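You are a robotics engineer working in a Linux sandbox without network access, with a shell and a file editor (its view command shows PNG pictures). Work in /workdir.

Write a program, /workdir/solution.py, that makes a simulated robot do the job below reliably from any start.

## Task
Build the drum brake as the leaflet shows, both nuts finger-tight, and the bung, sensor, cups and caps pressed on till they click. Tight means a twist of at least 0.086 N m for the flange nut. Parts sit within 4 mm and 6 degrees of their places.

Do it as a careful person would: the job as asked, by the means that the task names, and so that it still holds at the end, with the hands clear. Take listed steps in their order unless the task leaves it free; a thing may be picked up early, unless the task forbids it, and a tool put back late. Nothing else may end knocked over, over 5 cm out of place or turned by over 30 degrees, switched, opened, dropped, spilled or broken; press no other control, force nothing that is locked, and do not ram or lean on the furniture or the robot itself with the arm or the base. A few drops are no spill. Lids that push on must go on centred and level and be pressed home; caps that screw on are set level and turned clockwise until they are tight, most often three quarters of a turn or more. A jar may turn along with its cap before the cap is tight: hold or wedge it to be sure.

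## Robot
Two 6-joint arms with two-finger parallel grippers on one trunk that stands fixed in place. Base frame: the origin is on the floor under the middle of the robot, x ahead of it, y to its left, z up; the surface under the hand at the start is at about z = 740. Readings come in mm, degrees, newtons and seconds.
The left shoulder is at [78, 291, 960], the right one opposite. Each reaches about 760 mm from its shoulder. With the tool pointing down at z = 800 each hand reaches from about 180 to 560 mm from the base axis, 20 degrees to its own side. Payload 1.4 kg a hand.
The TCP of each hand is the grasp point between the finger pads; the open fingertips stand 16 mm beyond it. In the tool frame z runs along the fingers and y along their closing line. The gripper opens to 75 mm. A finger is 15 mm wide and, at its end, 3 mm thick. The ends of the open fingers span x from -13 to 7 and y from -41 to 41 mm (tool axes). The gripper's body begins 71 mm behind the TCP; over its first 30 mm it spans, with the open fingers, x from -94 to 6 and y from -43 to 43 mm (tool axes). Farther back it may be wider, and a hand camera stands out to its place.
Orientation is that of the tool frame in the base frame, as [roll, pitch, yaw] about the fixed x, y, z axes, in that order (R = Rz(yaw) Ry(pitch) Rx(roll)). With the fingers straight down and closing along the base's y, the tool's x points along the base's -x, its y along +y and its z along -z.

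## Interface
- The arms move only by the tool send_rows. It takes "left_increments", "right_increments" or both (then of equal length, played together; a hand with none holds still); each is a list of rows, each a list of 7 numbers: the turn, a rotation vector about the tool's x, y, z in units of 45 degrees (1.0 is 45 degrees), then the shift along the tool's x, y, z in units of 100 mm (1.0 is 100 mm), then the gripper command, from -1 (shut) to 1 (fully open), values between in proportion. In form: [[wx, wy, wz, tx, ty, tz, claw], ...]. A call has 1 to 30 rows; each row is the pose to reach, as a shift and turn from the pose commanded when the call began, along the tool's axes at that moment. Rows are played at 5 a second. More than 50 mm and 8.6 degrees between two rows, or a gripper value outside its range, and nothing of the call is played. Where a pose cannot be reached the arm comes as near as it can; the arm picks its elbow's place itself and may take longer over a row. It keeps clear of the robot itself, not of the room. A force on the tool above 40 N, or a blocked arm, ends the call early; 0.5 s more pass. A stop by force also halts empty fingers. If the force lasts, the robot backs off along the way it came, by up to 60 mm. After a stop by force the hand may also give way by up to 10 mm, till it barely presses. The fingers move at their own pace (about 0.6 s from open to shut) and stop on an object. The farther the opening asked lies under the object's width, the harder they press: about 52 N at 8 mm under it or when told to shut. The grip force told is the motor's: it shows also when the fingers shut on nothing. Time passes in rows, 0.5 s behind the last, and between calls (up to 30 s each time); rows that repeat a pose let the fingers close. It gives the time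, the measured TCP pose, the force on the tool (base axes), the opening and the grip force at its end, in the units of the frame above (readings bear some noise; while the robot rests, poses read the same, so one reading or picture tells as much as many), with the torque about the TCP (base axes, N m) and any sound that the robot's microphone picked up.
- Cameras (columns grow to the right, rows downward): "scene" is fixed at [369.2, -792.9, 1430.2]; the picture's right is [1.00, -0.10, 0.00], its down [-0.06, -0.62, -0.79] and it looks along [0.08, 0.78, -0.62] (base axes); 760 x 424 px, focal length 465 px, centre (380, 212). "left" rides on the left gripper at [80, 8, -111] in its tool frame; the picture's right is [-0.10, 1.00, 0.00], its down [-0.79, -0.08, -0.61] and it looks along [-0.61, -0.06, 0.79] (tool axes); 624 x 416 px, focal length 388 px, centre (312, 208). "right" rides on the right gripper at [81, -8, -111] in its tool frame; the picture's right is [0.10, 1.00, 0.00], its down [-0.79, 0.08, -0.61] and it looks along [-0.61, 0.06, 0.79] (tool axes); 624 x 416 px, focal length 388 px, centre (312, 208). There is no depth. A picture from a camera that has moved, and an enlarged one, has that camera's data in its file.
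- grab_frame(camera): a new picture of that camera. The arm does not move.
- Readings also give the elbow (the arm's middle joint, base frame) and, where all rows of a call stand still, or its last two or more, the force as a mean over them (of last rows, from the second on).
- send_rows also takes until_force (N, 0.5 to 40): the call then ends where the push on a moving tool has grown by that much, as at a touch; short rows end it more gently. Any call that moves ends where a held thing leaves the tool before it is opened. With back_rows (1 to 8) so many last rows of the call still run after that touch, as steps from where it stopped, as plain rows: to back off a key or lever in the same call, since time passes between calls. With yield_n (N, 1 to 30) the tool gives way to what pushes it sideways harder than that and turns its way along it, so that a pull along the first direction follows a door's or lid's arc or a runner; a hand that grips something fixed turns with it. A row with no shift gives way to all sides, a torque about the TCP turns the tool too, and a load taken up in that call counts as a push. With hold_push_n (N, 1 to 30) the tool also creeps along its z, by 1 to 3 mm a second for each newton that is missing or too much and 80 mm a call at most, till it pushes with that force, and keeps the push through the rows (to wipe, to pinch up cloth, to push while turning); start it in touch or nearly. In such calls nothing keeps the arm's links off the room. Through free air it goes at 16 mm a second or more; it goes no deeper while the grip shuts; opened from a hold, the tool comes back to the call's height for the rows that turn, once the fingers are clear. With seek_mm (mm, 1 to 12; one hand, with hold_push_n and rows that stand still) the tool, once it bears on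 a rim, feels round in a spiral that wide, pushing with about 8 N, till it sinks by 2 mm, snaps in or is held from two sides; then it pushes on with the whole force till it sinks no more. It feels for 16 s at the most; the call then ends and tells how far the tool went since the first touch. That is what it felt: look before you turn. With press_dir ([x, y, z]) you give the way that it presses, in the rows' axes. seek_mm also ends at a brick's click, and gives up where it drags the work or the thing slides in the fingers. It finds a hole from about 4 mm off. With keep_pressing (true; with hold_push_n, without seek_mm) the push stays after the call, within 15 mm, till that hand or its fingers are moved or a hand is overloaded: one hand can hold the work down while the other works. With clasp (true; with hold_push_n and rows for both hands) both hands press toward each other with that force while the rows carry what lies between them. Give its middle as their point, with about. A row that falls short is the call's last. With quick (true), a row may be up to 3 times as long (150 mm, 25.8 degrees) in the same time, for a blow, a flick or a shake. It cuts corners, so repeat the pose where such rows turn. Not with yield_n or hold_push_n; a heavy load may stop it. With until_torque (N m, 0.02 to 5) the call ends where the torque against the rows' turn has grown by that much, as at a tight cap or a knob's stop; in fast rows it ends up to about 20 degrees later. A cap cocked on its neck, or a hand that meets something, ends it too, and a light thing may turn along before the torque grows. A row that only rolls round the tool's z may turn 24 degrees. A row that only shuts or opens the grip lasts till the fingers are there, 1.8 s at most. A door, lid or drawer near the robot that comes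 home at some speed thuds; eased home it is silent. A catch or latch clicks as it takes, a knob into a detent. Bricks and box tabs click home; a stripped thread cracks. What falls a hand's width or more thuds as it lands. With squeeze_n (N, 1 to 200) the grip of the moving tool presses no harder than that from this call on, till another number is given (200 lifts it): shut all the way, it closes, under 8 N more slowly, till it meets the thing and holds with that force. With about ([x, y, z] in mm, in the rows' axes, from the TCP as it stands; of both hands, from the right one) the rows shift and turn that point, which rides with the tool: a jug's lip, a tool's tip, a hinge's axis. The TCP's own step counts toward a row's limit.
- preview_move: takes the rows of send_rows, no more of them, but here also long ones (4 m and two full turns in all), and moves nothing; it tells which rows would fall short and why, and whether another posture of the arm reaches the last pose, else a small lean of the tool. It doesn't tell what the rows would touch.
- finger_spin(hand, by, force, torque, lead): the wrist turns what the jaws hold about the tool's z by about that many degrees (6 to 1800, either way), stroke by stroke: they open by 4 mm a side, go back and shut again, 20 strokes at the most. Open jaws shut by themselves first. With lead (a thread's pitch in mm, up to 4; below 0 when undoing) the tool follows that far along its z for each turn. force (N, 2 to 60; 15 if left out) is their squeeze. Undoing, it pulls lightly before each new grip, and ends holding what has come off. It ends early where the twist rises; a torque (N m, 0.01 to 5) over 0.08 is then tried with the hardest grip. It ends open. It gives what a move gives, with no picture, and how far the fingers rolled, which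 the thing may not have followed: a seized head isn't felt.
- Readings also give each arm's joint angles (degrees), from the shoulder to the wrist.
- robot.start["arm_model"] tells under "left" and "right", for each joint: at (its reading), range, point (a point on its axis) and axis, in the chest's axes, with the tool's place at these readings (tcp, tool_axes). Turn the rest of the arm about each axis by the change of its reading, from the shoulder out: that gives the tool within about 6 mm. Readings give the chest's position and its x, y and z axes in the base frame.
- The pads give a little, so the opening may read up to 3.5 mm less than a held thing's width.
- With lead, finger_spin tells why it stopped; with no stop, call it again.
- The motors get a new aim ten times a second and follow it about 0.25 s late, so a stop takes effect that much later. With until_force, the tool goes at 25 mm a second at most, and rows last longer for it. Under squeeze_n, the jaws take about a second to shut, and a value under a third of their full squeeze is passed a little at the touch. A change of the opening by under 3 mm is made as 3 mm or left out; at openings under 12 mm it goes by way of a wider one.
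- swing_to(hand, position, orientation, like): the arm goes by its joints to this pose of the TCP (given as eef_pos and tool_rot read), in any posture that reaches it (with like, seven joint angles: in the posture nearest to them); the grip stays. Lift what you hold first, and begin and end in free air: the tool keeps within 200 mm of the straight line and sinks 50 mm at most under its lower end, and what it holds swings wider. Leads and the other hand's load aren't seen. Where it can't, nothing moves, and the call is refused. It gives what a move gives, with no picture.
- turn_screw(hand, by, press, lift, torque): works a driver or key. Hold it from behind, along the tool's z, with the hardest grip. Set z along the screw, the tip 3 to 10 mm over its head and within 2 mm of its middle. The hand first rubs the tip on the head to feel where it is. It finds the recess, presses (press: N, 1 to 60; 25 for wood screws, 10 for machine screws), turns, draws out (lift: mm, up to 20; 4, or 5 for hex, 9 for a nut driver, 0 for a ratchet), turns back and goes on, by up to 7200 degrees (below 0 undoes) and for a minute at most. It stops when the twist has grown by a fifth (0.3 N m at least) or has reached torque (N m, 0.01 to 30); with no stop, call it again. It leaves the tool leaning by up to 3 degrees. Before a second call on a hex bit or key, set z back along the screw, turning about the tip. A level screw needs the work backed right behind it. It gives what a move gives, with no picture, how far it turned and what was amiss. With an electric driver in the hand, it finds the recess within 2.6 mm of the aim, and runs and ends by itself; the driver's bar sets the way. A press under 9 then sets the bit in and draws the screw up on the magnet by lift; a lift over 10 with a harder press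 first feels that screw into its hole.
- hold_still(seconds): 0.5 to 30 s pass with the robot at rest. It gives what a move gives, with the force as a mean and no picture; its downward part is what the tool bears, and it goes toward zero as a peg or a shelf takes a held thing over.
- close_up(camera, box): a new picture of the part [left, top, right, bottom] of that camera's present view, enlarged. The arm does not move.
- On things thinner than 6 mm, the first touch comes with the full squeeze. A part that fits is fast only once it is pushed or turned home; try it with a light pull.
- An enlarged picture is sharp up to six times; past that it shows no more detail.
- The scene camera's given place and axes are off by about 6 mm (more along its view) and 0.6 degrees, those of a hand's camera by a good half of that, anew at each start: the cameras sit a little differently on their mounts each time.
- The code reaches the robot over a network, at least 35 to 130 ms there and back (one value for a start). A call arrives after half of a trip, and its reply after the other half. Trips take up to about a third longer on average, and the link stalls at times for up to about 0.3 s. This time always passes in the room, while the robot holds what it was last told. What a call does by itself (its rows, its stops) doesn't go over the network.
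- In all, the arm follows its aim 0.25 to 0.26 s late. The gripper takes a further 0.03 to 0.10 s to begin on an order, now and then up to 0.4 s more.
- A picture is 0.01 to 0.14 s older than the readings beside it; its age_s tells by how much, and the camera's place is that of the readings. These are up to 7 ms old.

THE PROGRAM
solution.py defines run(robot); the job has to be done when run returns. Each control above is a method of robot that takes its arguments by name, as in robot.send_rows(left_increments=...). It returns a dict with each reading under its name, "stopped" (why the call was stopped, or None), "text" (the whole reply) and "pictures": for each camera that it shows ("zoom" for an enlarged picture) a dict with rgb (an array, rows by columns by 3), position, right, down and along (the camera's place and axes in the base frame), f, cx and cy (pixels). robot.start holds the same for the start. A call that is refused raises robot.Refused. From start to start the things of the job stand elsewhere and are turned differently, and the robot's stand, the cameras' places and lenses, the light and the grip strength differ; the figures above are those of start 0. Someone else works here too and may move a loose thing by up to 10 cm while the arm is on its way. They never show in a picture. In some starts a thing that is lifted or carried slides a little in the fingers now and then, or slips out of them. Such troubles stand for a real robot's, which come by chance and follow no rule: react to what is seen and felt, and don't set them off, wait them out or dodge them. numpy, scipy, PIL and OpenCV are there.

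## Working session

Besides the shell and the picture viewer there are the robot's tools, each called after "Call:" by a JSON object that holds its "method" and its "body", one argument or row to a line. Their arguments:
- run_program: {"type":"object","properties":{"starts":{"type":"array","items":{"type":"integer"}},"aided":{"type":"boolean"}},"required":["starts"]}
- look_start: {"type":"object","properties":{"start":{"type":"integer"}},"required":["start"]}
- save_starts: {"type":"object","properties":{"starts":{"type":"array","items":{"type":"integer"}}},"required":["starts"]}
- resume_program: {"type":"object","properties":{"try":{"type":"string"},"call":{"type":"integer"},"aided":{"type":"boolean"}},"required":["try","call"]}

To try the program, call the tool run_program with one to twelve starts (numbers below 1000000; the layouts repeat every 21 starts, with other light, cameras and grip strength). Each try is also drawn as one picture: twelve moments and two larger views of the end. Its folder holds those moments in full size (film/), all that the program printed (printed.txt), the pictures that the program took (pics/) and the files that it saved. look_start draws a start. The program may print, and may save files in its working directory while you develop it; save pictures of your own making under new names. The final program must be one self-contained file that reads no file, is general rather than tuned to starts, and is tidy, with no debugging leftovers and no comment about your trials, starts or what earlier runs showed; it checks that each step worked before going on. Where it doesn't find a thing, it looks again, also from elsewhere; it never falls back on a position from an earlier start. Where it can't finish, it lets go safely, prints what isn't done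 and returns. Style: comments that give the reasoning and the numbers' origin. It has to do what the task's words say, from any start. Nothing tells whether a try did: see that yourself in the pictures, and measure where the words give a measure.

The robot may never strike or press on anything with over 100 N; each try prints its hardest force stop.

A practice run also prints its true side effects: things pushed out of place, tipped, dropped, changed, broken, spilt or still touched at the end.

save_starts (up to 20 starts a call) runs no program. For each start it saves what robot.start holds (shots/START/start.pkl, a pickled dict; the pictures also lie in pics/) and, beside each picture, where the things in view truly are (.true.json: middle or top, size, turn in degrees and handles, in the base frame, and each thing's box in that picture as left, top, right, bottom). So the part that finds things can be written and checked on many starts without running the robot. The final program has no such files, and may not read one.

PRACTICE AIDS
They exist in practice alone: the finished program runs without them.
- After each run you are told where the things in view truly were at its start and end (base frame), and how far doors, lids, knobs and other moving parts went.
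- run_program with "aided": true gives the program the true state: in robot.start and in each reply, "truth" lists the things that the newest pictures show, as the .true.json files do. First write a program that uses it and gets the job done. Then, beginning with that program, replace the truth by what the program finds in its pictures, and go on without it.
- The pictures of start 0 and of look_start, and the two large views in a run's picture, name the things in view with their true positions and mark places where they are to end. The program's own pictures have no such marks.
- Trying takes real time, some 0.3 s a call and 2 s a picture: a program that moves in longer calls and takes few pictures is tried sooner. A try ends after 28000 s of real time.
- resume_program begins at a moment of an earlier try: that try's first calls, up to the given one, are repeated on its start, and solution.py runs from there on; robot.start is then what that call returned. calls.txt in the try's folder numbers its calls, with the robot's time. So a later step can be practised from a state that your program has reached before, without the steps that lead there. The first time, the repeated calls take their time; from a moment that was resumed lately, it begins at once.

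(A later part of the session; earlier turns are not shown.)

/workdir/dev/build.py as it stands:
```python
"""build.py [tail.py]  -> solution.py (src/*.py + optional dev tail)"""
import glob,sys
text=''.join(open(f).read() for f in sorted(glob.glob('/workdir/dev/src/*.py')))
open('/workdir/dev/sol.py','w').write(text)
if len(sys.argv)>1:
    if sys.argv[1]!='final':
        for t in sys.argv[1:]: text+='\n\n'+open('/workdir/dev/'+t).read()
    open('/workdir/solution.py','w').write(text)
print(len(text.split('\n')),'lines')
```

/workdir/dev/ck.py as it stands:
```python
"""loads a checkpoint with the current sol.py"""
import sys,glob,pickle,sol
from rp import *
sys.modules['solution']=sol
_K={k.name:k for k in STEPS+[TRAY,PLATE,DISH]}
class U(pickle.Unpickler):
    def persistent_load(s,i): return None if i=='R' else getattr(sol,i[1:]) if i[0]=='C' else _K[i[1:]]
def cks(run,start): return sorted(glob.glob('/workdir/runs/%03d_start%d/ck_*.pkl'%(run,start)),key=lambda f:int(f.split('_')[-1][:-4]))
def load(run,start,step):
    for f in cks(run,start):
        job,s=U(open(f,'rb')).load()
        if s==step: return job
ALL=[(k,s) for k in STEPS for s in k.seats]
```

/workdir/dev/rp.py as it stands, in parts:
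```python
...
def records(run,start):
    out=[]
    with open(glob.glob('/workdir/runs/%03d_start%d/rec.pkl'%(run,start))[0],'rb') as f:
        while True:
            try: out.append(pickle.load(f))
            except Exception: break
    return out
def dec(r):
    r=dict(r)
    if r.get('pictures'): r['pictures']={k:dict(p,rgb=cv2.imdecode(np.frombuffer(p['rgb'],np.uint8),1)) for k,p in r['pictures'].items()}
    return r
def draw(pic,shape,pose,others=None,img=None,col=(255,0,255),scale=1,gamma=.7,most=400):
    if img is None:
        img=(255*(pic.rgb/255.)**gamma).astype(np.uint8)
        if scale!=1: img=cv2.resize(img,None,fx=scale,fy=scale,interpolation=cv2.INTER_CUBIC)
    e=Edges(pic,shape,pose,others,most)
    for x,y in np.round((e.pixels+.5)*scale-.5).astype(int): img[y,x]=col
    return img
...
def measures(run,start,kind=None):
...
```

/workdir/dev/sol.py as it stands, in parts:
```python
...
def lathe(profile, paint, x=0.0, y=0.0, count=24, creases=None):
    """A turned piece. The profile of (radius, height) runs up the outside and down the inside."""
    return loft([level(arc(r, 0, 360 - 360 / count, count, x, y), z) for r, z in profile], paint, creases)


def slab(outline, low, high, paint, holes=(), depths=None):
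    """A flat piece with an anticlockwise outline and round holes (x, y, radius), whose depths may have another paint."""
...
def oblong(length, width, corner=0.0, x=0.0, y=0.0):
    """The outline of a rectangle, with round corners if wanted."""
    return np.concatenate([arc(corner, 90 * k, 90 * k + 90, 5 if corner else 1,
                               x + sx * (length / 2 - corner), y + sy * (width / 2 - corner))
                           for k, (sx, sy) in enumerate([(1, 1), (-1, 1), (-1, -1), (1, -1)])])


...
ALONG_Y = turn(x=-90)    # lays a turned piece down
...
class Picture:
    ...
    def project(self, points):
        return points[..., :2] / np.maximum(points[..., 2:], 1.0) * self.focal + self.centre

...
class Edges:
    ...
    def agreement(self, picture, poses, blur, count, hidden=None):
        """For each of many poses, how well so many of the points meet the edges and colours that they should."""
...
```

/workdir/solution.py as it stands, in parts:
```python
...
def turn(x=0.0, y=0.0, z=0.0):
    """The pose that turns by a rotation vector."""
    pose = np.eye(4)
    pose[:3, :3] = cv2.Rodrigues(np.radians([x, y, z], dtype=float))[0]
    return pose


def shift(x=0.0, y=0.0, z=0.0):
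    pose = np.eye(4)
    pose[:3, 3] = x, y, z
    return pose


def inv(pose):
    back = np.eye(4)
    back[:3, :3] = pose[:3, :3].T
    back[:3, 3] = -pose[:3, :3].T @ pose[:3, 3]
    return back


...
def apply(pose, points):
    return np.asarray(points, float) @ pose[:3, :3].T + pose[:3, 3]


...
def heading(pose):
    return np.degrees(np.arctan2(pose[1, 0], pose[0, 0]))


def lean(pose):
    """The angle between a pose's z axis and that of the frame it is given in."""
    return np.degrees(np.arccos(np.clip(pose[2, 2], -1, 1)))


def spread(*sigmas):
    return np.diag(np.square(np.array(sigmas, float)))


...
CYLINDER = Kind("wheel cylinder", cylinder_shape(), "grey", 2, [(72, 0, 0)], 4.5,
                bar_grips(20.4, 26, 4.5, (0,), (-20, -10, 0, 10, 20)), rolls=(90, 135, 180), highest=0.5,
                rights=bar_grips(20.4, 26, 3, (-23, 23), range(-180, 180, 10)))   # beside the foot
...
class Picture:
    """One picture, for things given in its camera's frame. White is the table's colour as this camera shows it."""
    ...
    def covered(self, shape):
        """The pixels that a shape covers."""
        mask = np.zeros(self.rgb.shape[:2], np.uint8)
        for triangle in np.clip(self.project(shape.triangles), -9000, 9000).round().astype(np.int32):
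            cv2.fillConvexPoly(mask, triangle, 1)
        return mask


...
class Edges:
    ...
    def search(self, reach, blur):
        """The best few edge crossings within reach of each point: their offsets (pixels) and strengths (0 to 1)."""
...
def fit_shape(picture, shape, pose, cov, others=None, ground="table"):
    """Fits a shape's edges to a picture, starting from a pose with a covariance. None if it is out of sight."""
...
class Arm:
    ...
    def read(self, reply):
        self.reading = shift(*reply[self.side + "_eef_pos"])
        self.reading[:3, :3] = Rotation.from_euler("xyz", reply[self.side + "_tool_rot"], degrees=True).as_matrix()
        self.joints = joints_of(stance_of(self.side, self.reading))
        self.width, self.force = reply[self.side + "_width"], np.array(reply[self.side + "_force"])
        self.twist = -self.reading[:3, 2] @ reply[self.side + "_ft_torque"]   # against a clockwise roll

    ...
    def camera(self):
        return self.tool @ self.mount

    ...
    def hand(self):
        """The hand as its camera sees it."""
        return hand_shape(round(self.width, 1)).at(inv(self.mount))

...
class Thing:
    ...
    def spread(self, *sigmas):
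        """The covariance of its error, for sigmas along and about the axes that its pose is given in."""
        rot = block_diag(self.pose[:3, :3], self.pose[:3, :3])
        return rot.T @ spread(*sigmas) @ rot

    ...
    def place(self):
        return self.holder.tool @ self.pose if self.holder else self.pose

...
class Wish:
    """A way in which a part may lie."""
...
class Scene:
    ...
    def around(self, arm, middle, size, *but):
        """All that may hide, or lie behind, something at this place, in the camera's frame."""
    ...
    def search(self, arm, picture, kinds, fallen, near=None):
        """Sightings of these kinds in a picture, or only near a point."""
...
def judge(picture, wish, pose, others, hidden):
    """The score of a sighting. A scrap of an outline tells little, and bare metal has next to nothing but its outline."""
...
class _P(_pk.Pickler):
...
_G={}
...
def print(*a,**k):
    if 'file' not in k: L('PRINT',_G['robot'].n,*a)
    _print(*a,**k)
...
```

View /workdir/v/a.png

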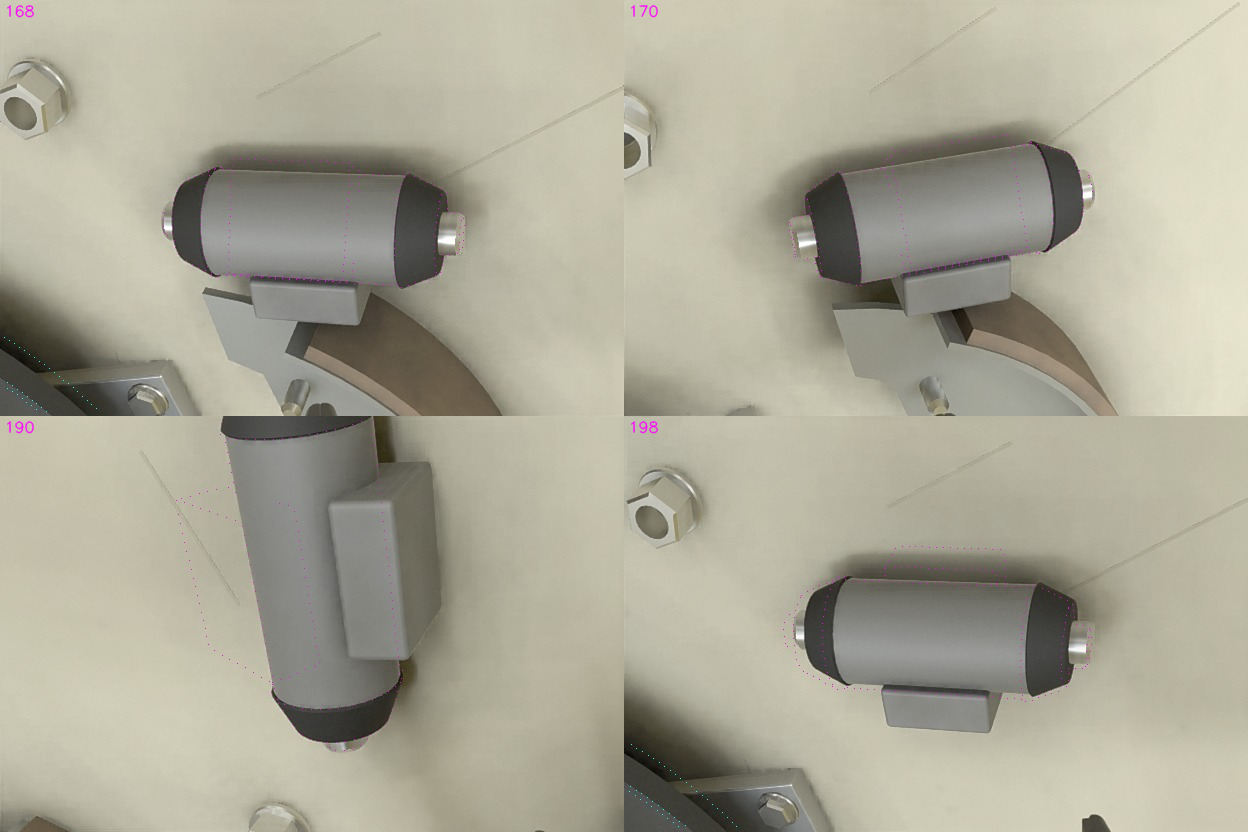

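```bash
cd /workdir/dev; cat > rs.py <<'EOF'
"""rs.py RUN START N: replays from the last checkpoint before call N up to it; pickles the job to /tmp/job_RUN_START_N.pkl"""
import sys,os,glob,pickle,types,tempfile,re,numpy as np
from rp import records,dec
run,start=int(sys.argv[1]),int(sys.argv[2]); NS=sorted(map(int,sys.argv[3:])); R=records(run,start); d=glob.glob('/workdir/runs/%03d_start%d'%(run,start))[0]
src=open(d+'/solution.py').read(); old=re.search(r"RESUME='(.*)'",src)[1]; base=int(old.split('_')[-1][:-4]) if old else 0
cks=[(int(f.split('_')[-1][:-4]),f) for f in glob.glob(d+'/ck_*.pkl')]; c,f=max(x for x in cks if x[0]<NS[0])
if c==base: f=old
os.chdir(tempfile.mkdtemp())
class Done(BaseException): pass
class Rb:
    start=dec(R[0][2]); i=c-base
    class Refused(Exception): pass
    def __getattr__(s,name):
        def call(**k):
            if s.i+base in NS:
                for a in m._G['job'].scene.arms: a.lens.layers={}
                with open('/tmp/job_%d_%d_%d.pkl'%(run,start,s.i+base),'wb') as o: m._P(o).dump((m._G['job'],R[s.i]))
                if s.i+base==NS[-1]: raise Done
            s.i+=1
            assert R[s.i][0]==name,(s.i,name,R[s.i][0]); return dec(R[s.i][2])
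        return call
m=types.ModuleType('solution'); sys.modules['solution']=m
exec(compile(src,'s','exec'),m.__dict__); m.RESUME=f
try: m.run(Rb())
except Done: print('ok')
EOF
cat >> ck.py <<'EOF'
def at(run,start,n):
    job,r=U(open('/tmp/job_%d_%d_%d.pkl'%(run,start,n),'rb')).load(); arm=job.scene.arm
    return job,arm,(Picture(next(iter(dec(r[2])['pictures'].values())),arm.white) if r[2].get('pictures') else None)
EOF
python3 build.py; python3 rs.py 46 57 165 166 168; cat > h3.py <<'EOF'
from ck import *
for n in (165,166):
    job,arm,pic=at(46,57,n); sc=job.scene
    ss=sc.search(arm,pic,[CYLINDER],True,None if n==165 else np.array([450,230,755.]))
    for s in sorted(ss,key=lambda s:-s.score)[:8]: print(n,s.middle,'%.0f %.0f'%(heading(s.place),lean(s.place)),s.place[:3,2],'%.2f'%s.score,s.rough)
    hidden=cv2.dilate(pic.covered(arm.hand()),np.ones((5,5),np.uint8))
    best=None
    for dx in (-4,0,4):
      p=shift(452+dx,231,753)@turn(z=-12)@turn(y=-90)@shift(z=-17)
      others=sc.around(arm,apply(p,CYLINDER.middle),40,*[o for o in sc.things if o.kind.seats])
      f=fit_shape(pic,CYLINDER.shape,inv(arm.camera)@p,spread(2,2,2,8,8,8),others)
      print('true',f.quality,judge(pic,Wish(CYLINDER,p,'table',True),f.pose,others,hidden),apply(arm.camera@f.pose,CYLINDER.middle),lean(arm.camera@f.pose))
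    cv2.imwrite('../v/b%d.png'%n,draw(pic,CYLINDER.shape,f.pose,others,scale=2,most=900)[...,::-1])
EOF
python3 h3.py
```

```text
2192 lines
wheel cylinder: it has slipped out of the fingers
ok
165 [447.76 229.48 756.6 ] -23 136 [-0.63  0.28 -0.72] 0.45 True
165 [448.28 229.11 756.67] 168 9 [-0.14  0.07  0.99] 0.42 True
165 [446.85 230.27 757.89] -20 175 [-0.08  0.02 -1.  ] 0.39 True
165 [446.18 228.85 759.85] 167 11 [-0.17  0.09  0.98] 0.38 True
165 [449.83 229.4  757.  ] 174 0 [0. 0. 1.] 0.37 False
165 [449.78 230.34 752.17] -177 94 [ 0.98 -0.19 -0.06] 0.36 True
165 [447.57 228.33 759.05] -12 11 [-0.1   0.17  0.98] 0.36 True
165 [445.5  229.27 758.82] 166 9 [0.15 0.   0.99] 0.34 True
true 0.6110733927344755 0.40103064604934036 [448.84 230.75 754.59] 86.1796583732802
true 0.5629363514399964 0.4985252383590006 [451.56 230.24 752.04] 92.18246037486453
true 0.5577075974207214 0.39536710454413443 [454.22 229.86 749.79] 97.59458545743051
166 [449.25 230.12 755.11] 169 137 [ 0.66 -0.15 -0.74] 0.41 True
166 [447.1  229.21 757.  ] 168 0 [0. 0. 1.] 0.38 False
166 [447.49 229.04 756.58] -13 11 [-0.19  0.06  0.98] 0.34 True
166 [447.51 228.92 756.53] 167 11 [-0.18  0.08  0.98] 0.34 True
166 [447.51 229.03 756.56] 167 11 [-0.18  0.06  0.98] 0.34 True
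166 [446.23 228.57 758.75] -13 12 [-0.19  0.11  0.98] 0.34 True
166 [447.37 230.06 755.65] 153 81 [-0.97  0.2   0.16] 0.30 True
166 [444.71 229.01 758.8 ] -15 13 [ 0.22 -0.    0.98] 0.29 True
true 0.4279269546232621 0.2958235854895163 [449.27 229.51 752.41] 91.78790552749984
true 0.4407219909932131 0.28026615019885825 [450.36 229.88 751.22] 93.3705076043134
true 0.5362317074003814 0.34265117245675375 [455.89 229.42 749.97] 102.1137738378209
```

```bash
cd /workdir/dev; python3 - <<'EOF'
import cv2,numpy as np
a=cv2.imread('../v/b165.png'); b=cv2.imread('../v/b166.png')
cv2.imwrite('../v/a.png',np.hstack([cv2.resize(a[100:400,474:774],(700,700)),b[66:766,274:974]]))
EOF
```

```text
(no output)
```

View /workdir/v/a.png

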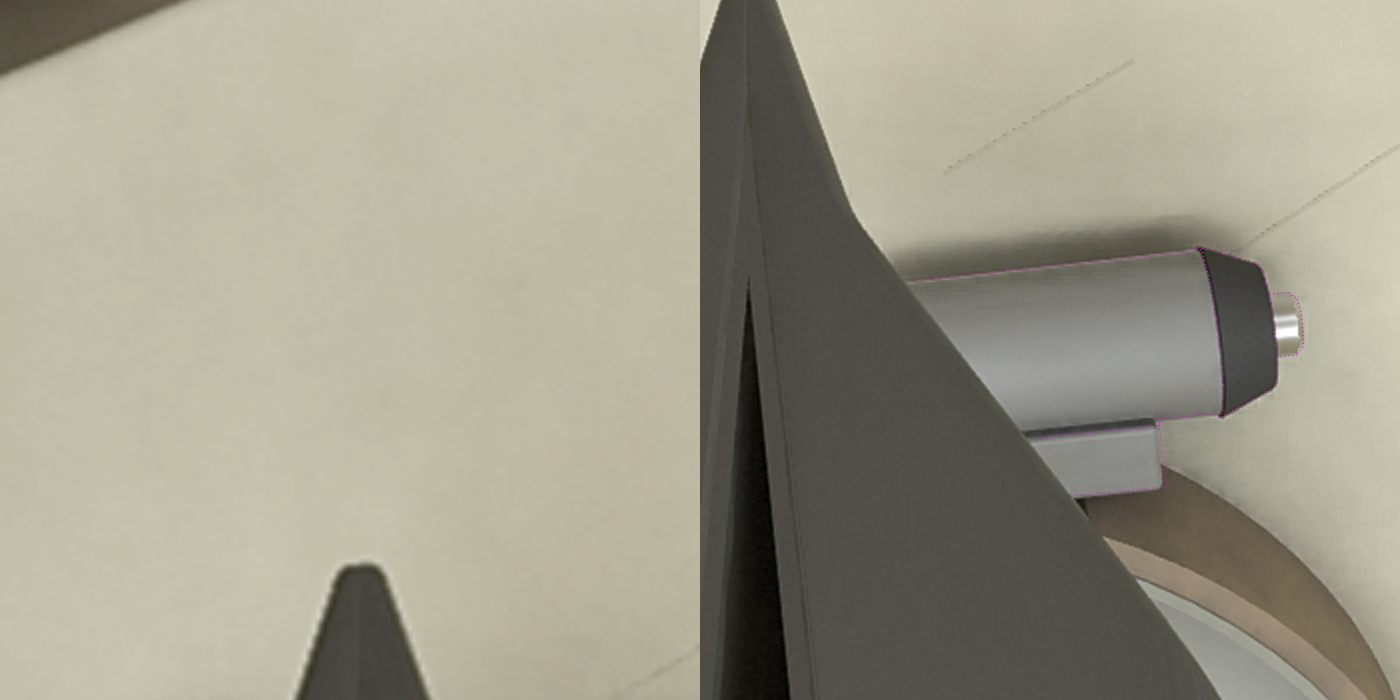

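```bash
cd /workdir/dev; python3 rs.py 46 57 168 170 190 196 198 | tail -1; cat > h3.py <<'EOF'
from ck import *
ims=[]
for n in (168,170,190,198):
    job,arm,pic=at(46,57,n); sc=job.scene
    ss=sc.search(arm,pic,[CYLINDER],True,np.array([450,230,755.]))
    ss=sorted(ss,key=lambda s:-s.score)
    for s in ss[:4]: print(n,s.middle,'%.0f %.0f'%(heading(s.place),lean(s.place)),s.place[:3,2],'%.2f'%s.score,s.rough)
    hidden=cv2.dilate(pic.covered(arm.hand()),np.ones((5,5),np.uint8))
    res=[]
    for dx in (-4,0,4):
      p=shift(452+dx,231,753)@turn(z=-12)@turn(y=-90)@shift(z=-17)
      others=sc.around(arm,apply(p,CYLINDER.middle),40,*[o for o in sc.things if o.kind.seats])
      f=fit_shape(pic,CYLINDER.shape,inv(arm.camera)@p,spread(3,3,3,8,8,8),others); res.append(f)
    f=max(res,key=lambda f:f.quality)
    print('  true %.2f %.2f'%(f.quality,judge(pic,Wish(CYLINDER,p,'table',True),f.pose,others,hidden)),apply(arm.camera@f.pose,CYLINDER.middle),lean(arm.camera@f.pose))
    c=pic.project(apply(f.pose,CYLINDER.middle)).astype(int); im=draw(pic,CYLINDER.shape,f.pose,others,scale=2,most=700)
    x,y=np.clip(2*c-(330,250),0,(1248-660,832-500)); ims.append(im[y:y+500,x:x+660])
cv2.imwrite('../v/a.png',np.vstack([np.hstack(ims[:2]),np.hstack(ims[2:])])[...,::-1])
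EOF
python3 h3.py
```

```text
ok
168 [453.11 229.6  751.34] 168 8 [-0.14  0.02  0.99] 0.34 True
168 [449.81 229.96 753.93] 170 92 [ 0.97 -0.22 -0.03] 0.31 True
168 [453.32 229.09 757.16] -13 179 [ 0.01 -0.01 -1.  ] 0.31 True
168 [451.29 232.13 757.  ] 168 0 [0. 0. 1.] 0.30 False
  true 0.63 0.32 [456.63 228.35 754.29] 98.65354803511872
170 [450.43 230.   756.49] 168 137 [ 0.67 -0.13 -0.73] 0.36 True
170 [453.14 229.59 756.89] -12 179 [-0.    0.02 -1.  ] 0.35 True
170 [451.99 229.33 757.  ] 168 0 [0. 0. 1.] 0.32 False
170 [456.5  228.97 753.86] -6 98 [-0.97  0.2  -0.14] 0.31 True
  true 0.66 0.34 [456.48 228.95 753.88] 98.07664227317584
190 [451.2  227.37 751.12] -47 93 [-0.98  0.19 -0.05] 0.51 True
190 [449.93 229.61 751.56] 167 9 [ 0.14 -0.05  0.99] 0.46 True
190 [452.41 228.45 755.83] -13 126 [-0.79  0.18 -0.59] 0.45 True
190 [450.91 230.39 753.45] -13 11 [ 0.17 -0.08  0.98] 0.43 True
  true 0.63 0.51 [452.68 228.18 753.46] 94.11669959525636
198 [454.9  228.06 752.26] -179 87 [-0.97  0.23  0.06] 0.46 True
198 [451.67 229.12 756.52] -13 177 [-0.06  0.   -1.  ] 0.40 True
198 [450.28 229.82 750.72] 167 7 [ 0.11 -0.02  0.99] 0.30 True
198 [449.   229.95 756.39] 167 143 [ 0.58 -0.14 -0.8 ] 0.29 True
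  true 0.64 0.41 [454.96 228.14 752.99] 95.99049638105281
```

View /workdir/v/a.png

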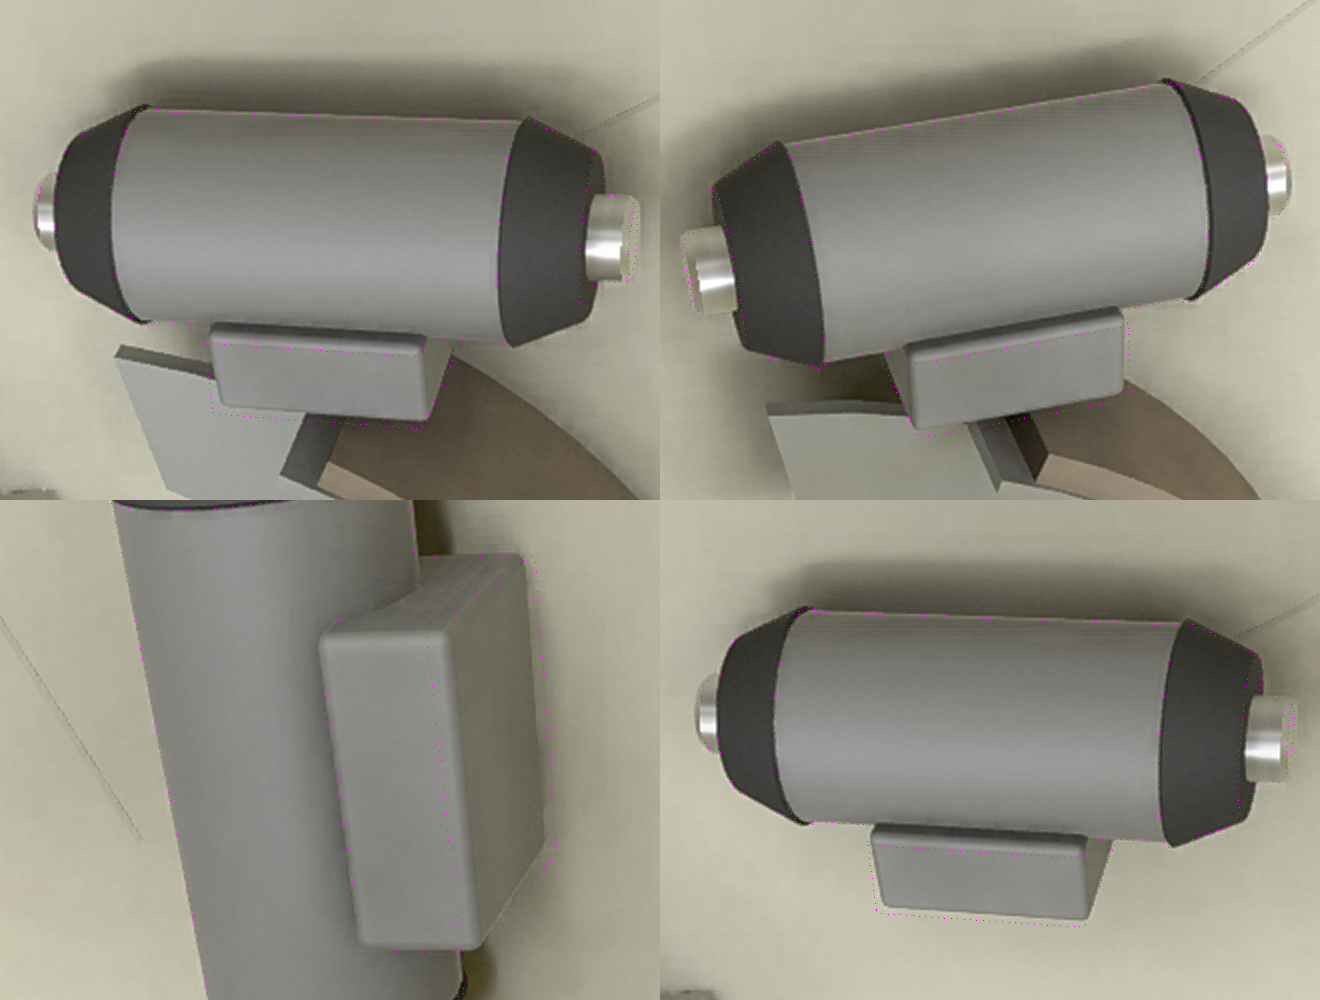

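```bash
cd /workdir/dev; cat > h4.py <<'EOF'
from ck import *
from scipy.optimize import minimize
def cyl(zc=20.4,fx=26,fy=28,top=10,tip=38,pr=5,b0=33,br=9.9,lip=13.6,ly=24,r=13):
    end=[(0,-tip),(pr-1,-tip),(pr,-tip+1),(pr,-b0),(br,-b0),(lip,-ly),(r,-ly)]
    body=lathe(end+[(a,-z) for a,z in end[::-1]],"metal metal metal black black black grey black black black metal metal metal",count=32,creases=(1,4,5,8,9,12))
    return body.at(shift(z=zc)@ALONG_Y)+slab(oblong(fx,fy,1),0,top,"grey")
views=[]
for n in (168,170,190,198):
    job,arm,pic=at(46,57,n); sc=job.scene; res=[]
    for dx in (-4,0,4):
      p=shift(452+dx,231,753)@turn(z=-12)@turn(y=-90)@shift(z=-17)
      res.append(fit_shape(pic,CYLINDER.shape,inv(arm.camera)@p,spread(3,3,3,8,8,8),arm.hand()))
    views.append((pic,max(res,key=lambda f:f.quality).pose,arm.hand(),'table'))
for s in (21,33,39,44,48):
    ms=[m for m in measures(44,s,'wheel cylinder') if m['fits']]
    for m in (ms[0],ms[2],ms[3],ms[-1]): views.append((m['pic'],m['pose'],m['around'],'table'))
def score(**k):
    sh=cyl(**k); q=[]
    for pic,pose,oth,g in views:
        p=pose@shift(z=20.4-k.get('zc',20.4))
        for _ in range(2): f=fit_shape(pic,sh,p,spread(.4,.4,.4,1,1.5,1),oth); p=f.pose
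        q.append((f.quality,f.edges.agreement(pic,p[None],1.0,200)[0]))
    q=np.array(q); return np.r_[q[:4].mean(0),q[4:].mean(0)]
base=dict(zc=20.4,fx=26,fy=28,top=10,tip=38,pr=5,b0=33,br=9.9,lip=13.6,ly=24,r=13)
np.set_printoptions(precision=3)
cur=score(**base); print(cur)
for rnd in range(2):
  for k in base:
    for d in (-.4,.4) if rnd==0 else (-.2,.2):
        while True:
            t=dict(base); t[k]+=d; s=score(**t)
            if s.sum()>cur.sum()+.004: base,cur=t,s; print(k,round(t[k],2),s,flush=True)
            else: break
print(base)
EOF
timeout 570 python3 h4.py
```

```text
[0.642 0.451 0.743 0.597]
zc 20.0 [0.662 0.455 0.748 0.601]
zc 19.6 [0.678 0.487 0.75  0.606]
zc 19.2 [0.674 0.5   0.753 0.607]
fy 27.6 [0.678 0.501 0.753 0.608]
top 9.8 [0.683 0.505 0.752 0.604]
tip 38.2 [0.685 0.509 0.75  0.605]
pr 5.2 [0.683 0.516 0.754 0.608]
{'zc': 19.200000000000003, 'fx': 26, 'fy': 27.6, 'top': 9.8, 'tip': 38.2, 'pr': 5.2, 'b0': 33, 'br': 9.9, 'lip': 13.6, 'ly': 24, 'r': 13}
```

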